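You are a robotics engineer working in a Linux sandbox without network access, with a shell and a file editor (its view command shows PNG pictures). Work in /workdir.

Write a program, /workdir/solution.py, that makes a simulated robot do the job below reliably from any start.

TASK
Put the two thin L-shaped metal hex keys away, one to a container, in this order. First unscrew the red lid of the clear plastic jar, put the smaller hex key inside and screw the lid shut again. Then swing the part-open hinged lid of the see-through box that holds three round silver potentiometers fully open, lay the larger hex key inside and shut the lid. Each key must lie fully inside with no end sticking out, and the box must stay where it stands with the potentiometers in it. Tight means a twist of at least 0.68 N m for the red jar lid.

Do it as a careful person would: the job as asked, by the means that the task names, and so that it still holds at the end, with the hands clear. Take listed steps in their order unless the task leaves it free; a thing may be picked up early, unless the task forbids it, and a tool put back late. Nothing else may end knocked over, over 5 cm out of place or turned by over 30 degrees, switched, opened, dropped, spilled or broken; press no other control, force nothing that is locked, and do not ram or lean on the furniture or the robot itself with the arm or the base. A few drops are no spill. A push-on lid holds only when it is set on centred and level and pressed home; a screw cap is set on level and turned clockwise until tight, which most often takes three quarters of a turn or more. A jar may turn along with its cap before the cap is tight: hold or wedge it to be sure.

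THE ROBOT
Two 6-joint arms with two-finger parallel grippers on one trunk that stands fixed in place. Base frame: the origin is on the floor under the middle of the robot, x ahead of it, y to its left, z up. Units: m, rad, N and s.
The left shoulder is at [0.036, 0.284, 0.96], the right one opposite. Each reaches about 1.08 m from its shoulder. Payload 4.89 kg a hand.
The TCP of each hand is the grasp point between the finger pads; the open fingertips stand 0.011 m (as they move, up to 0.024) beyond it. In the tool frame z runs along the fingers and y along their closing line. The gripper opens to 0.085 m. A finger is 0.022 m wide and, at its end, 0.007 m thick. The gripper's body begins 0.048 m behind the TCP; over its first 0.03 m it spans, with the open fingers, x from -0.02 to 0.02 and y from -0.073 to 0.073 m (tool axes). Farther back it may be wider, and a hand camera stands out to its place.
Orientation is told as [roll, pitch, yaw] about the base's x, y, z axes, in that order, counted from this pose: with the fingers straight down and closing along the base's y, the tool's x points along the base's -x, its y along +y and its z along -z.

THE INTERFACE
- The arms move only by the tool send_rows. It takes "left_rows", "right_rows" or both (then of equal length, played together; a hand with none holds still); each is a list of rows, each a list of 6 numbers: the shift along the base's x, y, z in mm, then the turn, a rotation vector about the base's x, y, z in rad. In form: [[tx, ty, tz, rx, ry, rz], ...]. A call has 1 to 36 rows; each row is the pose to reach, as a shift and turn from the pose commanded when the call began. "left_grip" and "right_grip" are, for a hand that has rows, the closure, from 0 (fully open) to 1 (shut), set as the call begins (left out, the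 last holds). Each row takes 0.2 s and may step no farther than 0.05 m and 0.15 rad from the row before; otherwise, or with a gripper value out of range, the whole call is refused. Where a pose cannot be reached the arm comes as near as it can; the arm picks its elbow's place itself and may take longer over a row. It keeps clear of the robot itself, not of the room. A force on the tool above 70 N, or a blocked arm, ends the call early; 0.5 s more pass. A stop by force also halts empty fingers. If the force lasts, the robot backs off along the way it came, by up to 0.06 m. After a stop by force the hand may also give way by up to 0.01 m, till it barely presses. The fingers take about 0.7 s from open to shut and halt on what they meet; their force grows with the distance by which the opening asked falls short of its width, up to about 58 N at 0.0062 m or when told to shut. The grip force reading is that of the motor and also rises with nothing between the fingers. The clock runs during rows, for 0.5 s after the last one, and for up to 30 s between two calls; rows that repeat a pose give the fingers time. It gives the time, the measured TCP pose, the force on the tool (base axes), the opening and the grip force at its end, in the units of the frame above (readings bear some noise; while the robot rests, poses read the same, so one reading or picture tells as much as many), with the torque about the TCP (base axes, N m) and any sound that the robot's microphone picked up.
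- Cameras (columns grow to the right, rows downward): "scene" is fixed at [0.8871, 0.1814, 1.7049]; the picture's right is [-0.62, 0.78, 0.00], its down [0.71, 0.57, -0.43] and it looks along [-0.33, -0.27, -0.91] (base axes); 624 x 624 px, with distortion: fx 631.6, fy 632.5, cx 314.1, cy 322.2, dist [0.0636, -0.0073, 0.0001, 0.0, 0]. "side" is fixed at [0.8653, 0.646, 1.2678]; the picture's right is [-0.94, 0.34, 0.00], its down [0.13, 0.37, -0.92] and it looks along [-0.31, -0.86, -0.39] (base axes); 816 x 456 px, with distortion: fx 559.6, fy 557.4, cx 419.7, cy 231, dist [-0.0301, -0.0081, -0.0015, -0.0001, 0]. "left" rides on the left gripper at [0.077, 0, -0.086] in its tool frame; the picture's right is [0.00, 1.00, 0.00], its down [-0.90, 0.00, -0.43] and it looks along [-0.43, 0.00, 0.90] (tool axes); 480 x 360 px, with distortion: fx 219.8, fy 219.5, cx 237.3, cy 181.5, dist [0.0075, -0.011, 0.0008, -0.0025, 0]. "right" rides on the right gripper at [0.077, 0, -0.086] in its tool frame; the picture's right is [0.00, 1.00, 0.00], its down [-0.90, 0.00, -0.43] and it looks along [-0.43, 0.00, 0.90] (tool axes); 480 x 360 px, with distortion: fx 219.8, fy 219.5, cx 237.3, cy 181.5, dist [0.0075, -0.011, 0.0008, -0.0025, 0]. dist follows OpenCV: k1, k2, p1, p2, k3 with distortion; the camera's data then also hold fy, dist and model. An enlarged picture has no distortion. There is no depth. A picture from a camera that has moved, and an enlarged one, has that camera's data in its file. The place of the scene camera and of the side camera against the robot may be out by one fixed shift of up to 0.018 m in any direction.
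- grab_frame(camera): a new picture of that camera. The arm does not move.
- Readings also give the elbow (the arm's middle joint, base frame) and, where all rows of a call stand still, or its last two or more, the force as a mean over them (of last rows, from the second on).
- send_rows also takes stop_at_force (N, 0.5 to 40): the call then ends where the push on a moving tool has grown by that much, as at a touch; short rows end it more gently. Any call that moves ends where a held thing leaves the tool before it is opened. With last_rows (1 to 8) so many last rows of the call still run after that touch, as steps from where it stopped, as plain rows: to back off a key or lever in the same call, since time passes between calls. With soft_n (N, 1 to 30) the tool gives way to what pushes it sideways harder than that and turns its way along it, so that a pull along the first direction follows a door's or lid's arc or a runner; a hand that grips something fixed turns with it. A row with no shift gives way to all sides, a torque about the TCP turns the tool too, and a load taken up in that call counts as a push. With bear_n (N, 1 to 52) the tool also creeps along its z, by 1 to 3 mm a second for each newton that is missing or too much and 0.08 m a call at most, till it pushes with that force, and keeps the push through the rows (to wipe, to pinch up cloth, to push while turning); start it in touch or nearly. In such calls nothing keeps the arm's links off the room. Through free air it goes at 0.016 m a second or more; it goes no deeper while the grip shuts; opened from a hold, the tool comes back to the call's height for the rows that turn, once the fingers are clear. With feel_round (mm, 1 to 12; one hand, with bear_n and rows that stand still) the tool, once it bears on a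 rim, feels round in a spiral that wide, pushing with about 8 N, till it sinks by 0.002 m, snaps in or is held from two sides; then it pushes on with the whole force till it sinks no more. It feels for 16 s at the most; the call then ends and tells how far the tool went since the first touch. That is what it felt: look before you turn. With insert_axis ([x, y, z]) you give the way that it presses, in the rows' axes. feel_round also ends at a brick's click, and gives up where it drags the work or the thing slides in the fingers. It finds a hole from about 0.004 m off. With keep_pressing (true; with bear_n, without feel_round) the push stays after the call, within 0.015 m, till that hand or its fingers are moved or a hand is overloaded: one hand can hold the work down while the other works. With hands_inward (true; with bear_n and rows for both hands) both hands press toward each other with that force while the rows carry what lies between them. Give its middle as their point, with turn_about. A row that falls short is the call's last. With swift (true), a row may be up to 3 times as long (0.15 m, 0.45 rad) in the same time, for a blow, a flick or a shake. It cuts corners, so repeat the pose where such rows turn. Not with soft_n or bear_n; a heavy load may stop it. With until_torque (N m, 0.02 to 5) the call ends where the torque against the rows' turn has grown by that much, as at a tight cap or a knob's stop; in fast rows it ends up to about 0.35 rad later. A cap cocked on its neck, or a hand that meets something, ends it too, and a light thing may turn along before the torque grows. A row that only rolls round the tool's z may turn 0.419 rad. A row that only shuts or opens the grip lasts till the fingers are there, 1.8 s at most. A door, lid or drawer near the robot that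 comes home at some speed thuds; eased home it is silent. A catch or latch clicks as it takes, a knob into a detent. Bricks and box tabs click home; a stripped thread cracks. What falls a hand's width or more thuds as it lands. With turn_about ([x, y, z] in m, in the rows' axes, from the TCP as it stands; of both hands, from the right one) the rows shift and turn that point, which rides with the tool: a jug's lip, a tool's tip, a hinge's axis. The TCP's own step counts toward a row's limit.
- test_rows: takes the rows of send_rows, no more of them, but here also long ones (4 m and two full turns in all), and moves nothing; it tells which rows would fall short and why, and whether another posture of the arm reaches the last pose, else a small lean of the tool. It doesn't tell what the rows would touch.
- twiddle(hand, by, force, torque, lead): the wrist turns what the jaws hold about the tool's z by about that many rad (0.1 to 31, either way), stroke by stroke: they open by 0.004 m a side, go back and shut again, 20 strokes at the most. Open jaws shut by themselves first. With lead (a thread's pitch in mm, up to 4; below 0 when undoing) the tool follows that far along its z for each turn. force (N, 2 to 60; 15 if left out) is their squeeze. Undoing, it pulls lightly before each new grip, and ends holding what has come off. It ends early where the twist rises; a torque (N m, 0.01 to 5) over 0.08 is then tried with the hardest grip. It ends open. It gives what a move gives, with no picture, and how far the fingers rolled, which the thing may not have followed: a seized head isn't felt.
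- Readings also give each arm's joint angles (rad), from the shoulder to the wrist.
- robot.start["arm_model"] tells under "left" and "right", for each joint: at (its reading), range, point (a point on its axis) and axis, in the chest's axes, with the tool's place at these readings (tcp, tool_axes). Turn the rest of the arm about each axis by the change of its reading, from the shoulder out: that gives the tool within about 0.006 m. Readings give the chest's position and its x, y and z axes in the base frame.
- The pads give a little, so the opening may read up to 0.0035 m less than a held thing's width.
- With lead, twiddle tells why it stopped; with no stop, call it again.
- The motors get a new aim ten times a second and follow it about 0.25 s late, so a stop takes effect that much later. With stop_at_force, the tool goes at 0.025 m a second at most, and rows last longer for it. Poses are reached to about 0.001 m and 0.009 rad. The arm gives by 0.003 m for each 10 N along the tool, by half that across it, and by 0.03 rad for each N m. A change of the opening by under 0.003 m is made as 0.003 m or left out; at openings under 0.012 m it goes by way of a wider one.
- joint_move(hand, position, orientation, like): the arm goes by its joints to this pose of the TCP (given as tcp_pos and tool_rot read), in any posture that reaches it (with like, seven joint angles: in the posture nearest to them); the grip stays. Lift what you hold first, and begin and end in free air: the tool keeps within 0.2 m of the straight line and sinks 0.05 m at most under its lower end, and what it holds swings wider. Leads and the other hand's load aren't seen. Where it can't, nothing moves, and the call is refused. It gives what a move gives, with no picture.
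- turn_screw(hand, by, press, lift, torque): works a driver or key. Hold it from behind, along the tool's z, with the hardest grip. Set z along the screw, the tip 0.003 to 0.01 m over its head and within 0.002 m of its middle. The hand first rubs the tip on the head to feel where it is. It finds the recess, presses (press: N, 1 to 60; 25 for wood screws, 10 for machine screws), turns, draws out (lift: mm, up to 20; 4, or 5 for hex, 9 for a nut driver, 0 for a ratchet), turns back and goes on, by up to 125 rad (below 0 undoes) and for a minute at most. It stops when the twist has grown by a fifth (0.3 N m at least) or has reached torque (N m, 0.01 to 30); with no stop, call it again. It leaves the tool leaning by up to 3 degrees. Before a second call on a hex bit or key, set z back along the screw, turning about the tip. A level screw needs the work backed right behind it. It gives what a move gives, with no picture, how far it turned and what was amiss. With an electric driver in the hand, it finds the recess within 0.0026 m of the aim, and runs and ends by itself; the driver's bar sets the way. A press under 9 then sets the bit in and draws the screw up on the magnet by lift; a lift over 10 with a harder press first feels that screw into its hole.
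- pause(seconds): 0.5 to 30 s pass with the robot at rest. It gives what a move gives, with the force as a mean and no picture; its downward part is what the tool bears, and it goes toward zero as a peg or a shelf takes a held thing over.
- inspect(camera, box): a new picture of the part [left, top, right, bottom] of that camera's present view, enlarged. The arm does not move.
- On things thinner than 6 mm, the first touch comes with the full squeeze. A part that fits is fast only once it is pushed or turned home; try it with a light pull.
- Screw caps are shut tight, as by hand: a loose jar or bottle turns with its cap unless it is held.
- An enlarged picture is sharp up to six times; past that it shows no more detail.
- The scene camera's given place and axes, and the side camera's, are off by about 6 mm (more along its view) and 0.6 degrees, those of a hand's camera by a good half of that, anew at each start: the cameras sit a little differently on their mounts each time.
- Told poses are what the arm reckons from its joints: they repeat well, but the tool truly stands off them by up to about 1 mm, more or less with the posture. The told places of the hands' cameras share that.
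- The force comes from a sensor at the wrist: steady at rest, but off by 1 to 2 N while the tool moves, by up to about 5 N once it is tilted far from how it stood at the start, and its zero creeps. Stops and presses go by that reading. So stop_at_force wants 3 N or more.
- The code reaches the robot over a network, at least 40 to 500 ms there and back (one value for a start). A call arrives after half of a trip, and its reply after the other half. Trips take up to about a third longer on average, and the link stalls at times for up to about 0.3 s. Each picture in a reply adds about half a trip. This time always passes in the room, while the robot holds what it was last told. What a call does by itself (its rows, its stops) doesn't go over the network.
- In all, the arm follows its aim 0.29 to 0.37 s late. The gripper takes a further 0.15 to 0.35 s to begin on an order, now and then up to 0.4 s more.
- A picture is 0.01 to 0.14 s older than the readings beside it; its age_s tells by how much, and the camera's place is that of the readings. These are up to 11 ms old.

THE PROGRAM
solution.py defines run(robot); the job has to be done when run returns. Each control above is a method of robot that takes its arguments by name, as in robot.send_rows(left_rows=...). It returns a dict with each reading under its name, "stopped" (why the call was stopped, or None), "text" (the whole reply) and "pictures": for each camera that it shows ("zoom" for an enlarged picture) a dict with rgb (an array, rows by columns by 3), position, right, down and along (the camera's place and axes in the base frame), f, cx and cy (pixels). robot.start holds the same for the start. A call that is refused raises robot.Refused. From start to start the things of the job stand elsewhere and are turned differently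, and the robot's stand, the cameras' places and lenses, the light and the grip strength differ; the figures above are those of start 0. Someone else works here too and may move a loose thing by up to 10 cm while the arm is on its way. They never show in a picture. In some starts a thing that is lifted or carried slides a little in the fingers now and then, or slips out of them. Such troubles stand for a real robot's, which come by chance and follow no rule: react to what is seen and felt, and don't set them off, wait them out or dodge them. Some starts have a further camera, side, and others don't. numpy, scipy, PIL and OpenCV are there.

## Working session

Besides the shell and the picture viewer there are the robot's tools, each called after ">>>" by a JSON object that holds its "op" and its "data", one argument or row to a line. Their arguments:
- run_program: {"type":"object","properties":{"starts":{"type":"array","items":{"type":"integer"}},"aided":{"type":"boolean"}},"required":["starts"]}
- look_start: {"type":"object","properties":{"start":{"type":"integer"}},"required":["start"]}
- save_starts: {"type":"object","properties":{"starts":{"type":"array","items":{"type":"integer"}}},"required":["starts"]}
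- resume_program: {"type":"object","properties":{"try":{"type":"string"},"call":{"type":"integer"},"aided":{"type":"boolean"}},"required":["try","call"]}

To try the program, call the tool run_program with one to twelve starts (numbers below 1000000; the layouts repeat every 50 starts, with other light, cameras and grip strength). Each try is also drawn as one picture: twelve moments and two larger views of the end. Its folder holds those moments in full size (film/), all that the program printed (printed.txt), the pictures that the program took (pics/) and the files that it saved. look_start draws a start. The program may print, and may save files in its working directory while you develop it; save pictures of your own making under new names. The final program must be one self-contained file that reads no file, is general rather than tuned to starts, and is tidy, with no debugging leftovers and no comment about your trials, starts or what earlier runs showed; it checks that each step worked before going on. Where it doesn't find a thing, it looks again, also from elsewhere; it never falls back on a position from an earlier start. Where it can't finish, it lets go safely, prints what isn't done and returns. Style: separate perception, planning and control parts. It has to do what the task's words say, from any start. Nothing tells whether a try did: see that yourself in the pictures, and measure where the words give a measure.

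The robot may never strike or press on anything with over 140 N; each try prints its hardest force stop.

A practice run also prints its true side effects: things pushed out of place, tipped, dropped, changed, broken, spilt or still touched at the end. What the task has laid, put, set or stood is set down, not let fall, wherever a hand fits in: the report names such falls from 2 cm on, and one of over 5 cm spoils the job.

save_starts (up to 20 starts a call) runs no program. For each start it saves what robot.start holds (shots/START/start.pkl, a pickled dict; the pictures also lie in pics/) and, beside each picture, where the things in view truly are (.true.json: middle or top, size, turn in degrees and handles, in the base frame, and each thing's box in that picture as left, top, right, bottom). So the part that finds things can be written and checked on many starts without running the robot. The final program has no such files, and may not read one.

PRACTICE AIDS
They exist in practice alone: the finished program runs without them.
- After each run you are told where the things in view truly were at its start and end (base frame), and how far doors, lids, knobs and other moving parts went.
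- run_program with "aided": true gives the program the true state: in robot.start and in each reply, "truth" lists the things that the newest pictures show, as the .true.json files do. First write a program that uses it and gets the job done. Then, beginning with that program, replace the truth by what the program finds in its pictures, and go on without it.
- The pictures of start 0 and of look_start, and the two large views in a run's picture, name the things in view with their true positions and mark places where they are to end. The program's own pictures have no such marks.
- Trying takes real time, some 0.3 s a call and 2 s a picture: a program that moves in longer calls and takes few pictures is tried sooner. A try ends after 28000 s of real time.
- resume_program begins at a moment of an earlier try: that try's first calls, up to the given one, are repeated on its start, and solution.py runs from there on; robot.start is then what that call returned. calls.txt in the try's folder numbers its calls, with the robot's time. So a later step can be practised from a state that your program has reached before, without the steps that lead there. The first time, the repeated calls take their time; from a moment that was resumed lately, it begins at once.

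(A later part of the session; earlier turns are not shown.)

```bash
cd /workdir && wc -l src/*.py && cat src/50_lookout.py src/60_job.py
```

```text
    17 src/00_header.py
   126 src/10_geometry.py
   114 src/15_shapes.py
    78 src/20_view.py
    81 src/21_survey.py
    78 src/22_ground.py
   173 src/23_keys.py
    49 src/24_jar.py
    95 src/25_box.py
    93 src/26_sights.py
    65 src/30_chain.py
   187 src/31_routes.py
    82 src/32_layout.py
   190 src/33_keyplans.py
   105 src/34_lidplans.py
   125 src/40_control.py
    59 src/41_mover.py
   133 src/42_skills.py
   202 src/50_lookout.py
   364 src/60_job.py
  2416 total
# ======================================================================================
# Looking: perception and control together
# ======================================================================================

def survey(rig):
    """Shows the bench to the hands' cameras from high up, corrects all cameras by it, and gives the ground."""
    for arm in rig.arms.values():
        arm.set_opening(0.02)
        arm.follow(thinned(sweep(arm, park_pose(arm)), 0.04))
    scene, views = rig.picture('scene'), []
    for arm in rig.arms.values():
        for pose in survey_poses(arm):
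            arm.follow(thinned(sweep(arm, pose), 0.04))
            views.append(rig.picture(arm.side))
        arm.follow(thinned(sweep(arm, park_pose(arm)), 0.04))
    corrections, height = calibrate(views, scene, guess_bench_height(*views[:2]))
    rig.corrections.update(corrections)
    return Ground([views[first:first + 2] for first in (0, 3, 5, 8)], height)


class Snapshot(NamedTuple):
    """A close view of a place, and how the hand stood for it."""
    view: View
    target: np.ndarray
    reach: float
    pose: Pose
    opening: float


class Lookout:
    """Finds the things of the job and keeps the layout up to date."""
    TILE_REACH, TILE_PITCH = 0.17, 0.22

    # Where the hand stands for a view, from the target and in its own axes.
    CLOSE, FAR = (-0.06, 0.0, -0.125), (-0.06, 0.0, -0.24)
    SLANTED = (-0.07, 0.09, -0.11), (0.02, 0.0, -0.11), (-0.07, -0.09, -0.11)

    def __init__(self, rig, mover, layout):
        self.rig, self.mover, self.layout = rig, mover, layout
        ground = layout.ground
        row = lift(np.column_stack([np.zeros(4), self.TILE_PITCH * (np.arange(4) - 1.7)]), ground.height)
        self.tiles = row + np.outer(0.13 - ground.inset(row), heading(0.0))
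        self.arm, self.latest, self.while_empty = None, None, {}

    def _scene_views(self):
        self.mover.park()
        return [(tile, self.rig.close_up('scene', tile, self.TILE_REACH)) for tile in self.tiles]

    def _hand_views(self):
        arms = (self._face(tile, self.FAR) for tile in self.tiles)
        return [(tile, self.rig.close_up(arm.side, tile, self.TILE_REACH)) for tile, arm in zip(self.tiles, arms) if arm]

    def _spots(self, sight, views):
        """The likeliest places of a thing, by wide views."""
        found = [spot for middle, view in views
                 for spot in sight.spot(view, Sheet.around(middle, self.TILE_REACH, 0.001), self.layout)]
        places = [place for _, place in sorted(found, key=lambda spot: -spot[0])]
        return [place for count, place in enumerate(places)
                if all(apart(place, other) > 0.015 for other in places[:count])][:3]

    def _face(self, target, offset, swing=0.0):
        """Takes a hand to where its camera has a good view of the target; tells which arm, or None."""
        relief, options = self.mover.relief(), []
        for arm in self.mover.free_arms:
            cost, pose = plan_vantage(arm, relief, target, offset, swing)
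            options.append((cost + 3 * apart(target, arm.chain.base) + 0.4 * self.mover.parked(arm), arm, pose))
        cost, arm, pose = min(options, key=lambda option: option[0])
        if np.isinf(cost):
            return None
        self.mover.go(arm, pose)
        return arm

    def glance(self, arm, sight, place):
        """What the hand's camera shows at a place from where the hand is."""
        place = lift(place, self.layout.ground.height)
        target = place + sight.height * UP
        view = self.rig.close_up(arm.side, target, sight.reach)
        self.arm, self.latest = arm, Snapshot(view, target, sight.reach, arm.pose, arm.opening)
        return sight.measure(view, place, self.layout)

    def _look_at(self, sight, places, swing=0.0):
        for place in places:
            arm = self._face(lift(place, self.layout.ground.height + sight.height), self.CLOSE, swing)
            found = arm and self.glance(arm, sight, place)
            if found:
                return found
        return None

    def _look_near(self, sight, last):
        """Looks where the thing last was, and then round about that place."""
        def places():
            yield last
            if self.arm:
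                yield from self._spots(sight, [(last, self.rig.close_up(self.arm.side, last, self.TILE_REACH))])[:2]

        return self._look_at(sight, places())

    def _look_askew(self, size, last):
        """Looks from three sides for a key near that place, which may stand on edge, lean or hang on something."""
        layout, foot = self.layout, lift(last, self.layout.ground.height)
        height = 0.025 + (JAR_HEIGHT if apart(foot, layout.jar) < 2 * JAR_RADIUS else BOX_HEIGHT)
        arms = (self._face(foot + height / 2 * UP, offset) for offset in self.SLANTED)
        views = [self.rig.close_up(arm.side, foot + height / 2 * UP, 0.09) for arm in arms if arm]
        level = filter(None, (KeySight(size).measure(view, foot, layout) for view in views))
        for key, other in itertools.combinations(level, 2):
            if key.is_like(other, 0.004):
                return key
        change = self.change(size) if size in self.while_empty else None
        in_the_open = layout.open_bench(circle(foot, 0.04)).all()
        key = find_key_askew(views, change, size, foot, height, 0.27 if in_the_open else 0.35) if len(views) > 1 else None
        print('askew', size.name, foot.round(4).tolist(), round(height, 3), key and key.middle.round(3))  #dev
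        return None if key is None or layout.encloses(key.line()) or layout.doubts(key) > 1 else key

    def _look_all_over(self, sight):
        """Searches the bench with the fixed camera, and then with the hands'."""
        for views, swing in ((self._scene_views, 1.2), (self._hand_views, -1.2)):
            found = self._look_at(sight, self._spots(sight, views()), swing)
            if found:
                return found
        self.layout.doubted.clear()
        raise Missing(f'the {sight.name} is not to be seen')

    def _find(self, sight, last):
        return (last is not None and self._look_near(sight, last)) or self._look_all_over(sight)

    def jar(self, guess=None):
        layout = self.layout
        centre, covered = self._find(JAR, guess if layout.jar is None else layout.jar)
        layout.jar = lift(centre, layout.ground.height)
        layout.lid = centre if covered else None if layout.jar_covered else layout.lid

    def loose_lid(self):
        self.layout.lid = self._find(LOOSE_LID, self.layout.lid).centre

    def box(self, guess=None):
        layout = self.layout
        layout.box = self._find(BOX, layout.box.pose.p if layout.box else guess)

    def key_is_near_its_place(self, size):
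        keys = self.layout.keys
        if size not in keys:
            return False
        found = self._look_near(KeySight(size), keys[size].middle)
        if not found or self.layout.doubts(found):
            found = self._look_askew(size, (found or keys[size]).middle) or found
        if found:
            keys[size] = found
        return bool(found)

    def key(self, size):
        if not self.key_is_near_its_place(size):
            self.layout.keys[size] = self._look_all_over(KeySight(size))
        return self.layout.keys[size]

    def key_is_anywhere(self, size):
        try:
            return bool(self.key(size))
        except Missing:
            return False

    def everything(self):
        overview = self._scene_views()

        def guess(sight):
            return next(iter(self._spots(sight, overview)), None)

        jar, box = guess(JAR), guess(BOX)
        for place, radius in ((jar, 0.06), (box, 0.08)):
            if place is not None:
                self.layout.ground.strike(place, radius)
        self.jar(jar)
        self.layout.jar_home = self.layout.jar
        self.box(box)
        for size in (LARGE_KEY, SMALL_KEY):
            self.layout.keys[size] = self._find(KeySight(size), guess(KeySight(size)))

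    def seems_moved(self, arm, top):
        """A quick look at the lid or the jar's ring, through the hand's camera or else through the fixed one."""
        verdicts = (still_there(self.rig.close_up(camera, top, JAR.reach), top) for camera in (arm.side, 'scene'))
        return next((not there for there in verdicts if there is not None), False)

    def mind_the_jar(self, arm):
        """Makes sure, before a hand goes low, that nobody has put the jar into its way."""
        before = self.layout.jar
        if self.seems_moved(arm, self.layout.jar_top):
            print('jar seems moved')  #dev
            self.jar()
            if apart(before, self.layout.jar) > 0.004:
                raise Trouble('the jar has been moved')

    def note_empty(self, size, container, snapshot):
        """Keeps the first snapshot of the key's empty container, for as long as that stands in the same place."""
        if size not in self.while_empty or apart(self.while_empty[size][0], container) > 0.0025:
            self.while_empty[size] = container, snapshot

    def change(self, size):
        """Takes the snapshot of the key's empty container once more, and tells what has changed."""
        _, before = self.while_empty[size]
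        arm = self.rig.arms[before.view.camera]
        self.mover.go(arm, before.pose)
        arm.set_opening(before.opening)
        return Change(before.view, self.rig.close_up(arm.side, before.target, before.reach), before.target)
# ======================================================================================
# The job
# ======================================================================================

class Job:
    """The steps of the job. Each has a check that looks at how things stand, and is taken until that check passes."""
    TRIES, SEARCHES = 15, 3

    def __init__(self, rig, ground):
        self.layout = Layout(ground)
        self.mover = Mover(rig, self.layout)
        self.look = Lookout(rig, self.mover, self.layout)
        self.twist, self.flap_pushes, self.flap_level = 0.0, 0, math.inf

    # ---- Laying things down ----

    def leave_load(self, arm, floor):
        """Notes that what the hand carried lies below it now, on a floor of that height."""
        load, key, arm.load = arm.load, arm.load.key, None
        if key:
            place, axes = arm.pose.times(key.pose)
            level = Pose(lift(place, floor + key.size.thick / 2), about_z(bearing(axes[:, 0])))
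            self.layout.keys[key.size] = key._replace(pose=level)
        elif load is LID_LOAD:
            self.layout.lid = lift(arm.pose.p, floor + LID_HEIGHT)
        else:
            self.layout.jar = lift(arm.pose.p, floor)

    def lay_down(self, arm, pose, floor):
        self.mover.go(arm, pose.shifted(0.015 * UP))
        set_down(arm, pose)
        self.leave_load(arm, floor)
        arm.nudge(0.035 * UP, step=0.01)

    def lay_aside(self, arm, taker):
        """Lays the load on a free spot where the taker can get at it."""
        layout, relief, key = self.layout, self.mover.relief(), arm.load.key
        pose = plan_handover(arm, key, taker, relief) if key else plan_lid_rest(arm, relief, layout.jar)
        self.lay_down(arm, pose, layout.ground.height)

    # ---- The jar ----

    def hold_jar(self):
        layout, mover = self.layout, self.mover
        hold = plan_hold(mover.arms, mover.relief('jar'), layout.jar)
        holder = hold.holder
        mover.flip(holder, hold.ready(layout.jar))
        holder.set_opening(FULL_OPENING)
        self.look.mind_the_jar(holder)
        mover.go(holder, hold.holding(layout.jar).backed(RUN_UP))
        seen = self.look.glance(holder, JAR, layout.jar)
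        print('holder sees', seen and (1000 * (seen.centre - layout.jar)).round(1))  #dev
        aside = heading(hold.way + math.pi / 2)
        if seen is None or apart(seen.centre, layout.jar) > 0.02 or abs(dot(seen.centre - layout.jar, aside)) > 0.008:
            raise Trouble('the jar is not where it was')
        layout.jar = layout.jar + aside * dot(seen.centre - layout.jar, aside)
        holder.move(hold.holding(layout.jar).backed(RUN_UP))
        if holder.move(hold.holding(layout.jar), 0.005, stop_at_force=5.0):
            raise Trouble('the hand met something on its way to the jar')
        grip_across(holder, 2 * JAR_RADIUS, 'jar')
        self.look.jar()
        return hold

    def reach_for(self, top, arm, grip):
        """Brings the open fingers down about the lid or the jar's neck, after a last look at it."""
        arm.set_opening(FULL_OPENING)
        self.mover.go(arm, grip.shifted(0.035 * UP))
        if self.look.seems_moved(arm, top):
            raise Trouble('the jar or its lid is not where it was')
        come_down(arm, grip)

    def take_lid(self, arm, yaw):
        """Picks the loose lid up from the bench, with the hand turned to about that yaw."""
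        self.look.loose_lid()
        cost, grip = plan_lid_grip(arm, self.mover.relief('lid'), self.layout.lid, yaw)
        if np.isinf(cost):
            raise Trouble('the hand finds no room at the jar lid')
        self.reach_for(self.layout.lid, arm, grip)
        grip_across(arm, 2 * LID_RADIUS, 'jar lid')
        self.layout.lid = None
        lift_off(arm, LID_LOAD)

    def put_jar_back(self):
        """Takes a jar that somebody has put in an awkward place back to where it stood at first."""
        layout = self.layout
        self.look.jar()
        foot = layout.jar
        arm, grip = plan_jar_grip(self.mover.arms, self.mover.relief('jar'), foot, layout.jar_home)
        self.reach_for(layout.jar_top, arm, grip)
        load = Load('jar', grip_across(arm, 2 * RING_RADIUS, 'jar', 0.012), grip.local(circle(foot, JAR_RADIUS)))
        layout.jar, layout.lid = None, None if layout.jar_covered else layout.lid
        lift_off(arm, load)
        self.lay_down(arm, grip.shifted(layout.jar_home - foot), layout.ground.height)
        self.look.jar()

    def jar_is_open(self):
        self.look.jar()
        return not self.layout.jar_covered

    def open_jar(self):
        hold = self.hold_jar()
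        self.reach_for(self.layout.lid, hold.turner, hold.turning(self.layout.lid, 0.0))
        unscrew(hold.turner)
        self.layout.lid = None
        lift_off(hold.turner, LID_LOAD)
        self.lay_aside(hold.turner, hold.turner)
        self.mover.unflip(hold.holder)

    def jar_is_shut(self):
        self.look.jar()
        return self.layout.jar_covered and self.twist > TIGHTEN_TO

    def shut_jar(self):
        layout, mover = self.layout, self.mover
        if layout.jar_covered:
            self.open_jar()
        hold = self.hold_jar()
        turner, seat = hold.turner, hold.turning(layout.jar + (SHUT_JAR_HEIGHT + 0.003) * UP, 1.0)
        self.take_lid(turner, bearing(-seat.R[:, 0]))
        mover.go(turner, seat.shifted(0.024 * UP))
        seat_lid(turner, seat.p[2])
        turner.load, layout.lid = None, seat.p
        screw_on(turner, seat)
        self.twist = tighten(turner)
        turner.set_opening(FULL_OPENING)
        turner.nudge(0.04 * UP, step=0.01)
        mover.unflip(hold.holder)

    # ---- The keys ----

    def takers(self, place):
        """The arms that reach down from straight above a place, the nearest first."""
        arms = sorted(self.mover.arms, key=lambda arm: apart(arm.chain.base, place))
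        return [arm for arm in arms if arm.chain.solve(Pose(place + 0.13 * UP, hand_axes(0.0)))[0][2] > 0.45] or arms[:1]

    def last_look(self, grasp, key):
        """The grasp of a level key, set right by a look from just above it."""
        grasp.arm.set_opening(grasp.opening)
        self.mover.go(grasp.arm, at_level(grasp.arm, grasp.pose, grasp.pose.p[2] + 2 * HOVER))
        seen = self.look.glance(grasp.arm, KeySight(key.size), key.middle)
        print('hover look', seen and (1000 * length(seen.line() - key.line()).max()).round(1), round(grasp.cost, 2))  #dev
        if seen and seen.is_like(key, 0.006):
            return grasp._replace(pose=grasp.pose.shifted(seen.middle - key.middle))
        self.layout.doubted.append(key)
        if not self.look.key(key.size).is_like(key, 0.006):
            raise Trouble(f'the {key.size.name} does not lie as it seemed to')
        return grasp

    def hover(self, arm, pose, opening):
        if abs(arm.opening - opening) > 0.002:
            arm.set_opening(opening)
        self.mover.go(arm, pose.shifted(HOVER * UP))

    def pinch(self, grasp, key, floor):
        if key.is_level:
            grasp = self.last_look(grasp, key)
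        self.hover(grasp.arm, grasp.pose, grasp.opening)
        self.layout.doubted.append(key)
        set_tips_down(grasp.arm, grasp.pose, floor, 0.0005)
        load = grip_key(grasp)
        self.layout.doubted.clear()
        del self.layout.keys[key.size]
        lift_off(grasp.arm, load)

    def push_clear(self, key, floor, relief):
        self.layout.doubted.append(key)
        arm, pose, shift = plan_shove(self.mover.arms, relief, key, floor)
        self.hover(arm, pose, 0.0)
        shove(arm, pose, floor, shift)
        self.layout.keys[key.size] = key._replace(pose=key.pose.shifted(shift / 3))

    def pick_up(self, key, takers):
        """Pinches the key, by a taker if that is not much harder, and tells the arm.

        If the key cannot be taken as it lies, the lid is taken away from it or it gets a push, and None is told.
        """
        layout, line = self.layout, key.line()
        near_lid = layout.lid_is_loose and apart(line, layout.lid).min() < LID_RADIUS + 0.02
        on_lid = near_lid and line[:, 2].min() > layout.lid[2] - 0.005
        floor = layout.lid[2] if on_lid else layout.ground.height
        relief = self.mover.relief(key.size, 'lid') if on_lid else self.mover.relief(key.size)
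        in_the_open = relief.room(lift(line, floor), MARGINS[-1]) > 0
        on_edge = not on_lid and (near_lid or in_the_open) and np.ptp(line[:, 2]) > 0.012
        grasps = [] if on_edge else plan_grasps(self.mover.arms, relief, key, floor)
        self.look.mind_the_jar(self.look.arm)
        if grasps:
            grasp = min(grasps, key=lambda grasp: grasp.cost + 1.5 * (grasp.arm not in takers))
            self.pinch(grasp, key, floor)
            return grasp.arm
        print('clearing', near_lid, on_lid, in_the_open, on_edge)  #dev
        if near_lid and not on_lid:
            arm = self.takers(layout.lid)[0]
            self.take_lid(arm, 0.0)
            self.lay_aside(arm, arm)
        else:
            self.push_clear(key, floor, relief)
        return None

    def fetch_key(self, size, container):
        """Gets the key, level, into a hand that reaches the container, which has just been looked into; tells the arm."""
        takers, snapshot = self.takers(container), self.look.latest
        for _ in range(5):
            key = self.look.key(size)
            if snapshot and (key.is_level or size not in self.look.while_empty):
                self.look.note_empty(size, container, snapshot)
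            arm, snapshot = self.pick_up(key, takers), None
            if key.is_level and arm in takers:
                return arm
            if arm:
                self.lay_aside(arm, takers[0])
        raise Trouble(f'the {size.name} does not come to lie within reach')

    def key_is_in(self, size, holds, level):
        """Has the key come to lie in a container, which holds it at about that level over the bench?"""
        if size not in self.look.while_empty or self.look.key_is_near_its_place(size):
            return False
        area = self.look.change(size).area(holds, self.layout.ground.height + level)
        print('changed', round(1e6 * area))  #dev
        if area > 8e-5:
            self.layout.keys.pop(size, None)
            return True
        was_let_in = size not in self.layout.keys
        return was_let_in and not self.look.key_is_anywhere(size)

    def small_key_is_stowed(self):
        return self.key_is_in(SMALL_KEY, self.layout.in_jar, JAR_FLOOR)

    def stow_small_key(self):
        """The key goes by way of the lid's top, where the fingers get a hold of it that is fit for the high way."""
        layout, mover = self.layout, self.mover
        self.look.loose_lid()
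        self.look.jar()
        arm = self.fetch_key(SMALL_KEY, layout.jar)
        lay, grasp = plan_regrip(arm, arm.load.key, mover.relief('lid'), layout.lid)
        self.lay_down(arm, lay, layout.lid[2])
        arm.set_opening(grasp.opening)
        self.look.mind_the_jar(arm)
        mover.go(arm, grasp.pose.backed(HOVER))
        take_by_the_end(grasp)
        del layout.keys[SMALL_KEY]
        poses = plan_into_jar(arm, mover.relief(), grasp.held, layout.jar)
        mover.go(arm, poses[0])
        if self.look.seems_moved(arm, layout.jar_top):
            raise Trouble('the jar has been moved')
        let_in(arm, poses)

    def large_key_is_stowed(self):
        return self.key_is_in(LARGE_KEY, self.layout.in_box, POT_HEIGHT)

    def stow_large_key(self):
        layout, mover = self.layout, self.mover
        self.look.box()
        arm = self.fetch_key(LARGE_KEY, layout.box.pose.p)
        poses = plan_into_box(arm, mover.relief(), arm.load.key, layout.box)
        mover.go(arm, poses[0])
        let_in(arm, poses)

    # ---- The box ----

    def push_flap(self, arm, poses):
        arm.set_opening(0.0)
        self.mover.go(arm, poses[0])
        if arm.follow(poses[1:]):
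            raise Trouble('the hand met something at the lid of the box')

    def box_is_open(self):
        self.look.box()
        print('flap', round(math.degrees(self.layout.box.angle), 1))  #dev
        return self.flap_pushes > 0 and self.layout.box.angle > FLAP_OPEN - radians(6)

    def open_box(self):
        layout, mover = self.layout, self.mover
        beyond = radians(1.5) * min(self.flap_pushes, 3)
        self.push_flap(*plan_flap_opening(mover.arms, mover.relief('flap'), layout.box, beyond))
        self.flap_pushes += 1
        layout.box = layout.box._replace(angle=FLAP_OPEN)

    def box_is_shut(self):
        self.look.box()
        print('flap', round(math.degrees(self.layout.box.angle), 1))  #dev
        return self.flap_level < BOX_HEIGHT + 0.0055 and self.layout.box.angle < radians(9)

    def shut_box(self):
        layout, mover = self.layout, self.mover
        arm, poses = plan_flap_closing(mover.arms, mover.relief('flap'), layout.box)
        self.push_flap(arm, poses)
        arm.touch_down(0.02, 5.0)
        self.flap_level = arm.pose.apply([PAD_HALF_WIDTH, 0, fingertip(0)])[2] - layout.ground.height
        print('pressed at', self.flap_level)  #dev
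        arm.nudge(0.04 * UP, step=0.01)
        layout.box = layout.box._replace(angle=0.0)

    # ---- Taking the steps ----

    def free_hand(self, arm, on_the_spot):
        """Lays down what the hand carries, or notes where it was lost, and draws the hand back from the bench."""
        bench = self.layout.ground.height
        if arm.load:
            arm.rest()
            if arm.holds_load and not on_the_spot and arm.load.name != 'jar':
                return self.lay_aside(arm, arm)
            if arm.holds_load:
                arm.touch_down(arm.pose.p[2] - bench)
            self.leave_load(arm, bench)
        if arm.pose.p[2] < bench + 0.11:
            if arm.opening > 0.001:
                arm.set_opening(min(arm.opening + 0.012, FULL_OPENING))
            arm.move(arm.pose.backed(0.04), 0.01)

    def recover(self):
        """Brings both arms into a state from which any step can begin."""
        for on_the_spot in (False, False, True):
            try:
                for arm in self.mover.free_arms:
                    self.free_hand(arm, on_the_spot)
                for arm in self.mover.arms:
                    if arm.flipped:
                        self.mover.unflip(arm)
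                return
            except Trouble as trouble:
                print(f'Trouble in freeing the hands: {trouble}.')

    def achieve(self, name, is_done, act):
        searches = 0
        for count in range(self.TRIES + 1):
            try:
                if is_done():
                    print(f'Done: {name}.')
                    return True
                if count in (3, 6) and self.layout.jar_is_away:
                    self.put_jar_back()
                elif count < self.TRIES:
                    act()
            except (Trouble, ValueError) as trouble:
                print(f'Trouble with "{name}": {trouble}.')
                self.recover()
                searches += isinstance(trouble, Missing)
                if searches == self.SEARCHES:
                    break
        return False

    def run(self):
        steps = [('find the things', lambda: len(self.layout.keys) == 2, self.look.everything),
                 ('open the jar', self.jar_is_open, self.open_jar),
                 ('put the small key into the jar', self.small_key_is_stowed, self.stow_small_key),
                 ('screw the jar shut', self.jar_is_shut, self.shut_jar),
                 ('open the box', self.box_is_open, self.open_box),
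                 ('lay the large key into the box', self.large_key_is_stowed, self.stow_large_key),
                 ('shut the box', self.box_is_shut, self.shut_box)]
        while steps and self.achieve(*steps[0]):
            steps.pop(0)
        if steps:
            print('Not done:', ', '.join(name for name, _, _ in steps))
        self.achieve('draw the hands back', lambda: all(map(self.mover.parked, self.mover.arms)), self.mover.park)


def run(robot):
    rig = Rig(robot)
    try:
        ground = survey(rig)
    except Trouble as trouble:
        print(f'Nothing is done: {trouble}.')
        return
    Job(rig, ground).run()
```

```bash
cd /workdir && cat src/23_keys.py src/26_sights.py src/33_keyplans.py
```

```text
# ======================================================================================
# Perception: the hex keys
# ======================================================================================

def stroke(image, *pieces):
    """For every cell the weighted sum of the image's means along pieces (weight, offset, offset) next to it."""
    reach = math.ceil(max(length(end) for _, *ends in pieces for end in ends))
    padded = cv2.copyMakeBorder(image, reach, reach, reach, reach, cv2.BORDER_CONSTANT)
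    total = np.zeros_like(image)
    for weight, start, end in pieces:
        spots = np.rint(np.linspace(start[:2], end[:2], min(8, 1 + round(length(end - start))))).astype(int) + reach
        for row, column in spots:
            cv2.scaleAdd(padded[row:row + len(image), column:column + image.shape[1]], weight / len(spots), total, total)
    return total


class Bars:
    """The thin straight bars that a view shows on a level plane, such as the arms of a key.

    A bar stands out from a ground which is alike on both of its sides.
    """

    def __init__(self, view, sheet, height):
        colours, shown = view.sample(sheet.points(height))
        usual = np.log(cv2.medianBlur(np.uint8(colours), 2 * round(0.008 / sheet.cell) + 1) + np.float32(20))
        colours, self.cell = np.log(colours + 20), sheet.cell
        self._contrast = (colours - usual)[..., 0] * shown
        self._smooth = cv2.GaussianBlur(colours, (0, 0), 0.001 / sheet.cell)

    def running(self, degrees):
        """For every cell, from 0 to 1: does a bar run through it in that direction?"""
        along, across = (heading(radians(angle)) / self.cell for angle in (degrees, degrees + 90))
        lines = abs(stroke(self._contrast, (1, -0.002 * along, 0.002 * along)))
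        core = stroke(lines, (1, -0.0018 * across, 0.0018 * across))
        flanks = stroke(lines, (0.5, 0.0045 * across, 0.0065 * across), (0.5, -0.0045 * across, -0.0065 * across))
        step = stroke(self._smooth, (1, 0.006 * across, 0.007 * across), (-1, -0.006 * across, -0.007 * across))
        return np.clip((core - flanks) / (core + 0.15), 0, 1) / (1 + (abs(step).sum(-1) / 0.9) ** 4)


class EdgePairs:
    """The parallel edges, a key's width apart, that a view shows against a level plane, whatever the ground."""

    def __init__(self, view, sheet, height):
        self.eye, self.sheet, self.height = view.pose.p, sheet, height
        colours, shown = view.sample(sheet.points(height))
        colours = cv2.GaussianBlur(np.log(colours + 20), (0, 0), 0.0003 / sheet.cell)
        slopes = np.stack(np.gradient(colours, axis=(0, 1)), -1) * cv2.erode(np.uint8(shown), disc(2))[..., None, None]
        self._table = np.array([self._running(slopes, radians(degrees)) for degrees in range(0, 180, 10)])

    def _running(self, slopes, angle):
        along, across = (0.001 * heading(way)[:2] / self.sheet.cell for way in (angle, angle + math.pi / 2))
        rise = abs(stroke(slopes @ np.float32(across), (1, -2 * along, 2 * along))).max(-1)
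        unrest = stroke(abs(slopes @ np.float32(along)), (1, -2 * along, 2 * along)).max(-1)
        edges = cv2.dilate(np.clip((rise - 1.5 * unrest) / (rise + 0.06), 0, 1), disc(1))
        return np.max([np.minimum(*(stroke(edges, (1, side * across, side * across)) for side in (half, -half)))
                       for half in (1.5, 2.0, 2.5, 3.0)], 0)

    def at(self, points):
        """From 0 to 1: does a pair of any direction show where these points of space do?"""
        return self._table.max(0)[self.sheet.index(seen_against(self.eye, points, self.height))]

    def along(self, points):
        """The same for straight rows of points in space, and a pair that runs along each row."""
        flat = seen_against(self.eye, points, self.height)
        tens = np.rint(np.degrees(bearing(flat[..., -1:, :] - flat[..., :1, :])) / 10).astype(int)
        return self._table[(tens % len(self._table), *self.sheet.index(flat))]


class Change:
    """Where two views from the same place differ, against a level plane about a centre."""

    def __init__(self, before, after, centre):
        self.eye, self.sheet, self.height = after.pose.p, Sheet.around(centre, 0.15, 0.0005), centre[2]
        (old, shown), (new, _) = (view.sample(self.sheet.points(self.height)) for view in (before, after))
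        old, new = (np.log(cv2.GaussianBlur(colours.mean(-1), (0, 0), 0.8) + 20) for colours in (old, new))
        new, slack = new - np.median((new - old)[shown]), disc(0.0012 / self.sheet.cell)
        self._changed = shown & (np.maximum(cv2.erode(old, slack) - new, new - cv2.dilate(old, slack)) > 0.1)
        self._same = cv2.erode(np.uint8(shown & ~self._changed), disc(0.002 / self.sheet.cell))

    def area(self, holds, height):
        """How much has changed of that part of a level plane which a container holds."""
        points = seen_against(self.eye, self.sheet.points(self.height)[self._changed], height)
        return holds(points).sum() * (self.sheet.cell * (self.eye[2] - height) / (self.eye[2] - self.height)) ** 2

    def rules_out(self, points):
        """Which points of space show where nothing has changed."""
        return self._same[self.sheet.index(seen_against(self.eye, points, self.height))]


def both(first, second):
    """A score of two that is low unless each is high."""
    return (first + second) / 4 + np.minimum(first, second) / 2


def key_scores(view, sheet, height, angles):
    """For each size, side and angle (in degrees): how well a level key with its bend in each cell fits the picture."""
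    running = functools.cache(Bars(view, sheet, height).running)

    def arm(degrees, reach):
        way, evidence = heading(radians(degrees)) / sheet.cell, running(degrees % 180)
        inner = stroke(evidence, (1, 0.005 * way, 0.72 * reach * way), (-0.5, -0.005 * way, -0.011 * way))
        outer = stroke(evidence, (1, 0.72 * reach * way, (reach - 0.001) * way),
                       (-0.6, (reach + 0.002) * way, (reach + 0.008) * way))
        return both(inner, outer)

    for size, degrees in itertools.product((SMALL_KEY, LARGE_KEY), angles):
        long = arm(degrees, size.long)
        for side in (1, -1):
            short = arm(degrees + side * round(math.degrees(KEY_BEND)), size.short)
            yield (size, side, degrees), both(long, short) * (size.long / SMALL_KEY.long) ** 0.35


def find_keys(view, sheet, height, allowed=True, angles=range(0, 360, 5), least=0.2):
    """(score, key) for all that looks like a key lying level at that height, the best first."""
    best, which, kinds = np.zeros(sheet.shape, np.float32), np.zeros(sheet.shape, int), []
    for kind, scores in key_scores(view, sheet, height, angles):
        which[scores > best], best = len(kinds), np.maximum(best, scores)
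        kinds.append(kind)
    best, found = best * allowed, []
    peaks = np.argwhere((best > least) & (best == ndimage.maximum_filter(best, round(0.008 / sheet.cell))))
    for index in sorted(map(tuple, peaks), key=lambda index: -best[index]):
        size, side, degrees = kinds[which[index]]
        key = Key(size, side, Pose(lift(sheet.place(index), height), about_z(radians(degrees))))
        if all(np.mean(spatial.distance.cdist(key.line(), other.line()).min(1) < 0.004) < 0.2 for _, other in found):
            found.append((best[index], key))
    return found


def key_fits(maps, weigh, size, poses):
    """How well a key in each of these poses in space fits the edges of several views."""
    def arm(way, reach, count):
        stations = np.r_[-0.009, -0.006, np.linspace(0.005, reach - 0.001, count), reach + 0.003, reach + 0.006]
        points = poses.apply(np.outer(stations, way))
        shown = np.array([edges.along(points) for edges in maps]) * weigh(points)
        fits = shown[..., 2:-2].mean(-1) - 0.3 * shown[..., [0, 1, -2, -1]].mean(-1)
        return 0.7 * fits.mean(0) + 0.3 * fits.min(0)

    return 0.65 * arm(heading(0.0), size.long, 12) + 0.35 * arm(heading(KEY_BEND), size.short, 6)


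def likely_poses(maps, weigh, size, cloud, random):
    """Many poses of a key whose long arm runs through the cloud of points along edges that all views show."""
    def best(candidates, evidence, count):
        return candidates[np.argsort(np.mean(evidence, 0) + np.min(evidence, 0))[-count:]]

    cloud = best(cloud, np.array([edges.at(cloud) for edges in maps]) * weigh(cloud), 4000)
    pairs = random.choice(cloud, (2, 150000))
    rows = np.linspace(*pairs[:, abs(length(pairs[1] - pairs[0]) - 0.6 * size.long) < 0.25 * size.long], 12, axis=1)
    rows = random.choice(best(rows, [edges.along(rows).mean(-1) for edges in maps], 300), 30000)
    ways = unit(rows[:, -1] - rows[:, 0])
    across = unit(np.cross(ways, random.normal(size=ways.shape)))
    return Pose(rows[:, 0] - random.uniform(0, 0.6 * size.long, (len(rows), 1)) * ways,
                np.stack([ways, across, np.cross(ways, across)], -1))


def find_key_askew(views, change, size, foot, height, least):
    """The key that lies anyhow near a place on the bench, up to that height over it, or None."""
    def weigh(points):
        return 1 - 0.7 * change.rules_out(points) if change else 1

    maps = [EdgePairs(view, Sheet.around(foot, 0.1, 0.0005), foot[2] + height / 2) for view in views]
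    sheet, random = Sheet.around(foot, 0.065, 0.0012), np.random.default_rng(0)
    cloud = np.vstack([sheet.points(foot[2] + rise).reshape(-1, 3) for rise in np.arange(0.001, height, sheet.cell)])
    poses = likely_poses(maps, weigh, size, cloud, random)
    for spread in (1.0, 1.0, 0.7, 0.7, 0.5, 0.3, 0.15, 0.0):
        sunk = poses.apply(Key(size, 1, None).skeleton())[..., 2].min(-1) < foot[2]
        scores = key_fits(maps, weigh, size, poses) - sunk
        best = poses.pick(np.repeat(np.argsort(-scores)[:round(1 + 300 * spread)], 25))
        wobble = spread * random.normal(size=(2, len(best.p), 3)) * random.random((len(best.p), 1))
        poses = best.times(Pose(wobble[0] * (0.004, 0.0015, 0.0015),
                                Rotation.from_rotvec(wobble[1] * (0.5, 0.05, 0.05)).as_matrix()))
    print('askew score', scores.max().round(2))  #dev
    return Key(size, 1, poses.pick(0)) if scores.max() > least else None
# ======================================================================================
# Perception: what to look for
#
# A sight spots its thing roughly in a wide view, as a list of (score, place on the bench), and
# measures it in a close view, which gives None if it isn't there.
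# ======================================================================================

class Round(NamedTuple):
    """The top of the lid (filled), or the ring of the open jar."""
    centre: np.ndarray
    filled: bool


class RoundSight(NamedTuple):
    name: str
    forms: tuple
    reach = 0.065

    @property
    def height(self):
        return np.mean([height for height, _ in self.forms])

    def spot(self, view, sheet, layout):
        bench = layout.ground.height
        found = [find_red_round(view, sheet, bench + height, filled) for height, filled in self.forms]
        return [(score, lift(centre, bench)) for score, centre in found if score > 0.3]

    def measure(self, view, place, layout):
        for height, filled in self.forms:
            score, centre = find_red_round(view, Sheet.around(place, self.reach, 0.001), place[2] + height, filled)
            edge = fit_red_edge(view, centre) if score > 0.4 else None
            if edge is not None:
                scale = (LID_RADIUS if filled else RING_RADIUS) / edge[1]
                by_size = view.pose.p + scale * (edge[0] - view.pose.p)
                if abs(by_size[2] - centre[2]) < 0.02:
                    return Round(by_size if filled and by_size[2] > centre[2] + 0.006 else edge[0], filled)
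        return None


class BoxSight:
    name, height, reach = 'parts box', 0.03, 0.11

    def spot(self, view, sheet, layout):
        score, row = find_pot_row(view, sheet, layout.ground.height)
        return [(score, row.p)] if score > 0.15 else []

    def measure(self, view, place, layout):
        score, row = find_pot_row(view, Sheet.around(place, 0.06, 0.0005), place[2])
        likeness, box = fit_box(view, row, layout.ground) if score > 0.25 else (0, None)
        return box if likeness > 0.3 else None


class KeySight(NamedTuple):
    size: KeySize
    height, reach = 0.002, 0.06

    @property
    def name(self):
        return self.size.name

    def _keys(self, view, sheet, layout, **options):
        """(score, key) for what lies on the bench, or on the loose lid, the best first."""
        def lying_on(floor):
            level = floor + self.size.thick / 2
            return find_keys(view, sheet, level, layout.open_bench(sheet.points(level)), **options)

        def over_lid(key):
            return apart(view.locate(view.project(key.middle), layout.lid[2]), layout.lid) < LID_RADIUS

        found = lying_on(layout.ground.height)
        if layout.lid_is_loose and apart(sheet.points(0), layout.lid).min() < LID_RADIUS:
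            found = ([(score, key) for score, key in found if not over_lid(key)]
                     + [(score, key) for score, key in lying_on(layout.lid[2]) if over_lid(key)])
        return sorted((pair for pair in found if layout.doubts(pair[1]) < 2), key=lambda pair: -pair[0])

    def spot(self, view, sheet, layout):
        return [(score - 0.15 * (key.size != self.size), lift(key.middle, layout.ground.height))
                for score, key in self._keys(view, sheet, layout, least=0.25)]

    def measure(self, view, place, layout):
        found = [key for _, key in self._keys(view, Sheet.around(place, self.reach, 0.0006), layout, least=0.3)
                 if key.size == self.size and apart(key.middle, place) < self.reach - 0.035]
        if not found:
            return None
        degrees = round(math.degrees(bearing(found[0].pose.R[:, 0])))
        finer = self._keys(view, Sheet.around(found[0].middle, self.reach, 0.0005), layout,
                           angles=range(degrees - 4, degrees + 5))
        return next((key for _, key in finer if key.is_like(found[0], 0.005)), found[0])


JAR = RoundSight('jar', ((SHUT_JAR_HEIGHT, True), (RING_HEIGHT, False)))
LOOSE_LID = RoundSight('jar lid', ((LID_HEIGHT, True),))
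BOX = BoxSight()
# ======================================================================================
# Planning: taking a key and letting it go
# ======================================================================================

class Grasp(NamedTuple):
    """The hand's pose at a key that lies still, and that key in the tool frame once it is pinched."""
    cost: float
    arm: object
    pose: Pose
    opening: float
    held: Key


def margin_cost(margin):
    return np.where(margin > 0, 0.005 / np.maximum(margin, MARGINS[0]), np.inf)


def misses_fingers(points, thick, opening):
    """Do these points of a key, in the tool frame, keep clear of the places where the fingertips come down?"""
    beside, across, beyond = np.abs(points).T
    return ((beside > PAD_HALF_WIDTH + thick / 2 + 0.0035)
            | (abs(across - (opening + PAD_THICKNESS) / 2) > (PAD_THICKNESS + thick) / 2 + 0.0015)
            | (beyond > fingertip(opening) + thick / 2 + 0.002)).all()


def tips_at(spot, axes, floor, opening):
    """The pose in which the fingertips' lowest edge reaches past a spot of a key, as far as the floor allows."""
    lowest = axes @ [-PAD_HALF_WIDTH * np.sign(axes[2, 0].round(3)), 0, fingertip(opening)]
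    return Pose(lift(spot, max(floor, spot[2] - 0.006)) - lowest, axes)


def grips(key, floor, opening):
    """(cost, pose, key in the tool frame) of each way to pinch one arm of a key, as deep as the floor allows.

    The hand may lean along that arm, and it may stand askew, as the key turns into line when the fingers shut.
    """
    thick, line, middle = key.size.thick, key.line(), key.middle
    limbs = (0.0, key.size.long), (key.side * KEY_BEND, key.size.short)
    leans, skews = np.radians([0, 8, -8, 16, -16, 24, -24, 32, -32]), np.radians([0, 12, -12, 24, -24])
    for (angle, reach), lean, skew, flip in itertools.product(limbs, leans, skews, (0, math.pi)):
        way = key.pose.R @ heading(angle)
        axes = hand_axes(bearing(way) + skew + flip, lean, bearing(way) + skew)
        for station in np.arange(0.01, reach - 0.002, 0.004):
            contact = key.pose.p + station * way
            pose = tips_at(contact, axes, floor, thick)
            in_line = Pose(contact + about_z(skew) @ (key.pose.p - contact), about_z(skew) @ key.pose.R)
            held = key._replace(pose=pose.inverse().times(in_line))
            if misses_fingers(pose.local(line), thick, opening) and misses_fingers(held.line(), thick, thick + 0.007):
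                overhang = max(0.0, station + PAD_HALF_WIDTH / 2 - reach)
                yield ((lean != 0) + 2 * abs(lean) + 4 * abs(skew) + 40 * apart(contact, middle) + 150 * overhang
                       + abs(way[2]), pose, held)


def plan_grasps(arms, relief, key, floor):
    """The grasps of a key that are free and within reach.

    Those cost more that would pinch something else as well or swing the key against it, and so do those in which
    the fingertips come to stand on what the key leans on.
    """
    grasps = []
    for opening, shallow, extra in [(0.02, 0.0, 0.0), (0.013, 0.0, 0.6)] + [(0.016, 0.008, 1.5)] * (not key.is_level):
        costs, poses, helds = zip(*grips(key, floor, opening))
        lines = np.array([pose.apply(held.line()) for pose, held in zip(poses, helds)])
        swing = length(lines - key.line()).max(-1) * (relief.room(lines, MARGINS[0]) < 0)
        poses, skin = stack(poses), hand_points(opening)
        pinches_more = relief.room(poses.shifted(shallow * UP).apply(hand_points(key.size.thick)), MARGINS[0]) < 0
        for arm in arms:
            margin = np.minimum(*(margin_of(arm, relief, poses.shifted(rise * UP), skin) for rise in (shallow, HOVER)))
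            total = costs + margin_cost(margin) + extra + 3 * pinches_more + 2 * apart(poses.p, arm.chain.base)
            grasps += [Grasp(total[index] + 400 * swing[index], arm, poses.pick(index), opening, helds[index])
                       for index in np.flatnonzero((margin > 0) & (swing < 0.01))]
    return grasps


def plan_shove(arms, relief, key, floor):
    """(arm, pose, shift): shut fingertips come down beside a key and push it into the open, or else push it over."""
    line, skin, options = key.line(), hand_points(0.0), []
    with_key = Relief(relief.ground, np.vstack([relief.posts, key_posts(key)]))
    stances = list(itertools.product(line[::-2], np.radians(np.arange(-180, 180, 30)), np.radians([0, 20, 40])))
    at_key = stack([tips_at(spot, hand_axes(yaw, lean), floor, 0.0) for spot, yaw, lean in stances])
    spots, _, leans = map(np.array, zip(*stances))
    for arm, way in itertools.product(arms, heading(np.radians(np.arange(0, 360, 30)))):
        track = line + np.linspace(0.005, 0.03, 6)[:, None, None] * way
        if relief.room(track, 0.0).min() < 0 or relief.ground.inset(track).min() < 0.02:
            continue
        poses = at_key.shifted(-0.02 * way)
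        margin = np.min([margin_of(arm, with_key, poses.shifted(rise * UP), skin) for rise in (0.0, HOVER)]
                        + [margin_of(arm, relief, at_key.shifted(on * way), skin) for on in (0.0, 0.022)], 0)
        aim = (60 * abs(np.cross(spots - key.middle, way)[:, 2]) if key.is_level else
               200 * (line[:, 2].max() - spots[:, 2]) - 4 * abs(dot(way, key.pose.R[:, 2])))
        cost = margin_cost(margin) + leans + aim + sum(relief.room(track[-1], gap) < 0 for gap in MARGINS)
        options.append((cost.min(), arm, poses.pick(cost.argmin()), 0.042 * way))
    cost, *plan = min(options, key=lambda option: option[0], default=[np.inf])
    if np.isinf(cost):
        raise Trouble(f'no hand gets at the {key.size.name}')
    return plan


def plan_handover(arm, held, taker, relief):
    """The pose in which the arm lays the held key on a free spot, turned so that the taker can get at it."""
    skin, now = hand_points(0.02), arm.pose.times(held.pose)
    spins = np.radians(sorted(range(-180, 180, 20), key=abs))
    lay = stack([Pose(about_z(spin) @ (arm.pose.p - now.p), about_z(spin) @ arm.pose.R) for spin in spins])
    lay = lay.shifted(-lay.apply(np.vstack([skin, held.line()]))[0, :, 2].min() * UP)
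    ways = spins + bearing(now.R[:, 0])
    take = Pose(0.02 * heading(ways) + fingertip(0) * UP, np.array([hand_axes(way) for way in ways]))
    for spot in free_spots(relief, now.p, 0.055):
        angles = taker.chain.solve(take.shifted(spot + 0.08 * UP))[0]
        handy = (angles[:, 2] > 0.45) & (abs(angles[:, 5]) < 2.4)
        for hand, poses in ((arm, lay), (arm, lay.shifted(2 * HOVER * UP)), (taker, take)):
            if handy.any():
                handy &= margin_of(hand, relief, poses.shifted(spot), skin) == MARGINS[-1]
        if handy.any():
            return lay.pick(handy.argmax()).shifted(spot)
    raise Trouble(f'no free place to lay the {held.size.name} down')


def plan_regrip(arm, held, relief, lid):
    """(pose, grasp): the pose that lays the key on the lid with its long arm sticking out, and a deep grasp of that end.

    Fingers that stand on the bench get hold of a key by their very tips; beside the lid they can reach past it.
    """
    size, opening, options = held.size, 0.016, []
    for way, lean, flip in itertools.product(np.radians(np.arange(-180, 180, 15)), np.radians([40, 32]), (0, math.pi)):
        key = Pose(lid + 0.015 * heading(way) + size.thick / 2 * UP, about_z(way))
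        axes = hand_axes(way + flip, lean, way + math.pi)
        end, edge = key.apply([size.long, 0, 0]), lid + LID_RADIUS * heading(way)
        outward, fingers = axes[:, 0] * np.sign(dot(axes[:, 0], heading(way))), axes[:, 2]
        pose = Pose(end - 0.007 * outward, axes).backed(fingertip(size.thick) + 0.0015 - dot(edge - end, fingers))
        lay = key.times(held.pose.inverse())
        poses = stack([lay, lay.shifted(HOVER * UP), pose, pose.backed(HOVER), pose.shifted(HOVER * UP)])
        cost = (margin_cost(margin_of(arm, relief, poses, hand_points(opening)).min()) - 3 * lean
                + 0.2 * (length(turn_vector(lay.R @ arm.pose.R.T)) + length(turn_vector(axes @ lay.R.T)))
                + 4 * math.exp(-relief.ground.inset(end) / 0.04))
        options.append((lay, Grasp(cost, arm, pose, opening, held._replace(pose=pose.inverse().times(key)))))
    lay, grasp = min(options, key=lambda option: option[1].cost)
    if np.isinf(grasp.cost):
        raise Trouble(f'the {arm.side} hand finds no room at the jar lid')
    return lay, grasp


def release_opening(size):
    return size.thick + 0.006


def plan_into_jar(arm, relief, held, foot):
    """Poses that bring the held key over the jar, through its neck, and on until the knuckles near the rim."""
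    options = []
    for yaw in np.radians(np.arange(-180, 180, 15)):
        axes = hand_axes(yaw)
        points = held.line() @ axes.T
        middle, radius = cv2.minEnclosingCircle(np.float32(1000 * points[:, :2]))
        middle, radius = lift(middle, 0.0) / 1000, radius / 1000 + held.size.thick / 2
        swerve = middle * min(1.0, (JAR_RADIUS - 0.006 - radius) / (length(middle) + 1e-6))
        over = foot - middle + (JAR_HEIGHT + 0.016 - min(points[:, 2].min(), -fingertip(0))) * UP
        through = foot - middle + (RING_HEIGHT - 0.008 + fingertip(0)) * UP
        deep = foot - middle + swerve + (JAR_HEIGHT - 0.042 + fingertip(0)) * UP
        poses = [Pose(place, axes) for place in (over, through, deep)]
        hand = hand_points(arm.opening)
        margin = margin_of(arm, relief, stack(poses), hand[hand[:, 2] < -0.06]).min()
        options.append((margin_cost(margin) + 0.3 * length(turn_vector(axes @ arm.pose.R.T)), poses))
    cost, poses = min(options, key=lambda option: option[0])
    if np.isinf(cost):
        raise Trouble(f'the {arm.side} hand does not get into the jar')
    return poses


def plan_into_box(arm, relief, held, box):
    """Poses that bring the held key, level, over the box, and as low between its walls and knobs as the fingers fit."""
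    key_points, hand = held.line(), hand_points(release_opening(held.size))
    fingers, thick = hand[hand[:, 2] > -0.035], held.size.thick
    options = list(itertools.product(np.radians(np.arange(-180, 180, 10)), np.radians([0, 10, -10])))
    axes = np.array([about_z(yaw) @ held.pose.R.T @ turn([0, tilt, 0]) for yaw, tilt in options])
    shifts = Sheet(-0.6 * BOX_HALF, 0.6 * BOX_HALF, 0.002).points(0.0).reshape(-1, 3)
    poses = Pose((box.pose.apply(shifts)[:, None] - axes @ held.middle).reshape(-1, 3), np.tile(axes, (len(shifts), 1, 1)))
    cost = np.tile(5 * abs(np.array(options)[:, 1]), len(shifts))
    clear = np.max([margin * (relief.room(lift(poses.apply(key_points), box.pose.p[2] + SHAFT_HEIGHT + margin), margin) > 0.002)
                    for margin in thick / 2 + np.array([0.002, 0.0035, 0.005])], 0)
    inside = (abs(box.pose.local(poses.apply(key_points))[..., :2]) < BOX_HALF).all((1, 2)) & (clear > 0)
    poses, cost = poses.pick(inside), (cost - 300 * clear)[inside]
    floor = box.pose.p[2] + BOX_WALL + thick
    rise = np.max([-relief.room(poses.apply(fingers), MARGINS[0]), -relief.room(poses.apply(key_points), thick),
                   floor - poses.apply(key_points)[..., 2].min(-1)], 0)
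    poses, cost = poses.shifted(rise[:, None] * UP), cost + 100 * rise
    for index in np.argsort(cost)[:1000]:
        deep = poses.pick(index)
        over = deep.shifted((box.pose.p[2] + BOX_HEIGHT + 0.009 - deep.apply(np.vstack([key_points, fingers]))[:, 2].min()) * UP)
        if margin_of(arm, relief, stack([over, deep]), hand[hand[:, 2] <= -0.035]).all():
            return [over, deep]
    raise Trouble(f'the {arm.side} hand does not get into the box')
```

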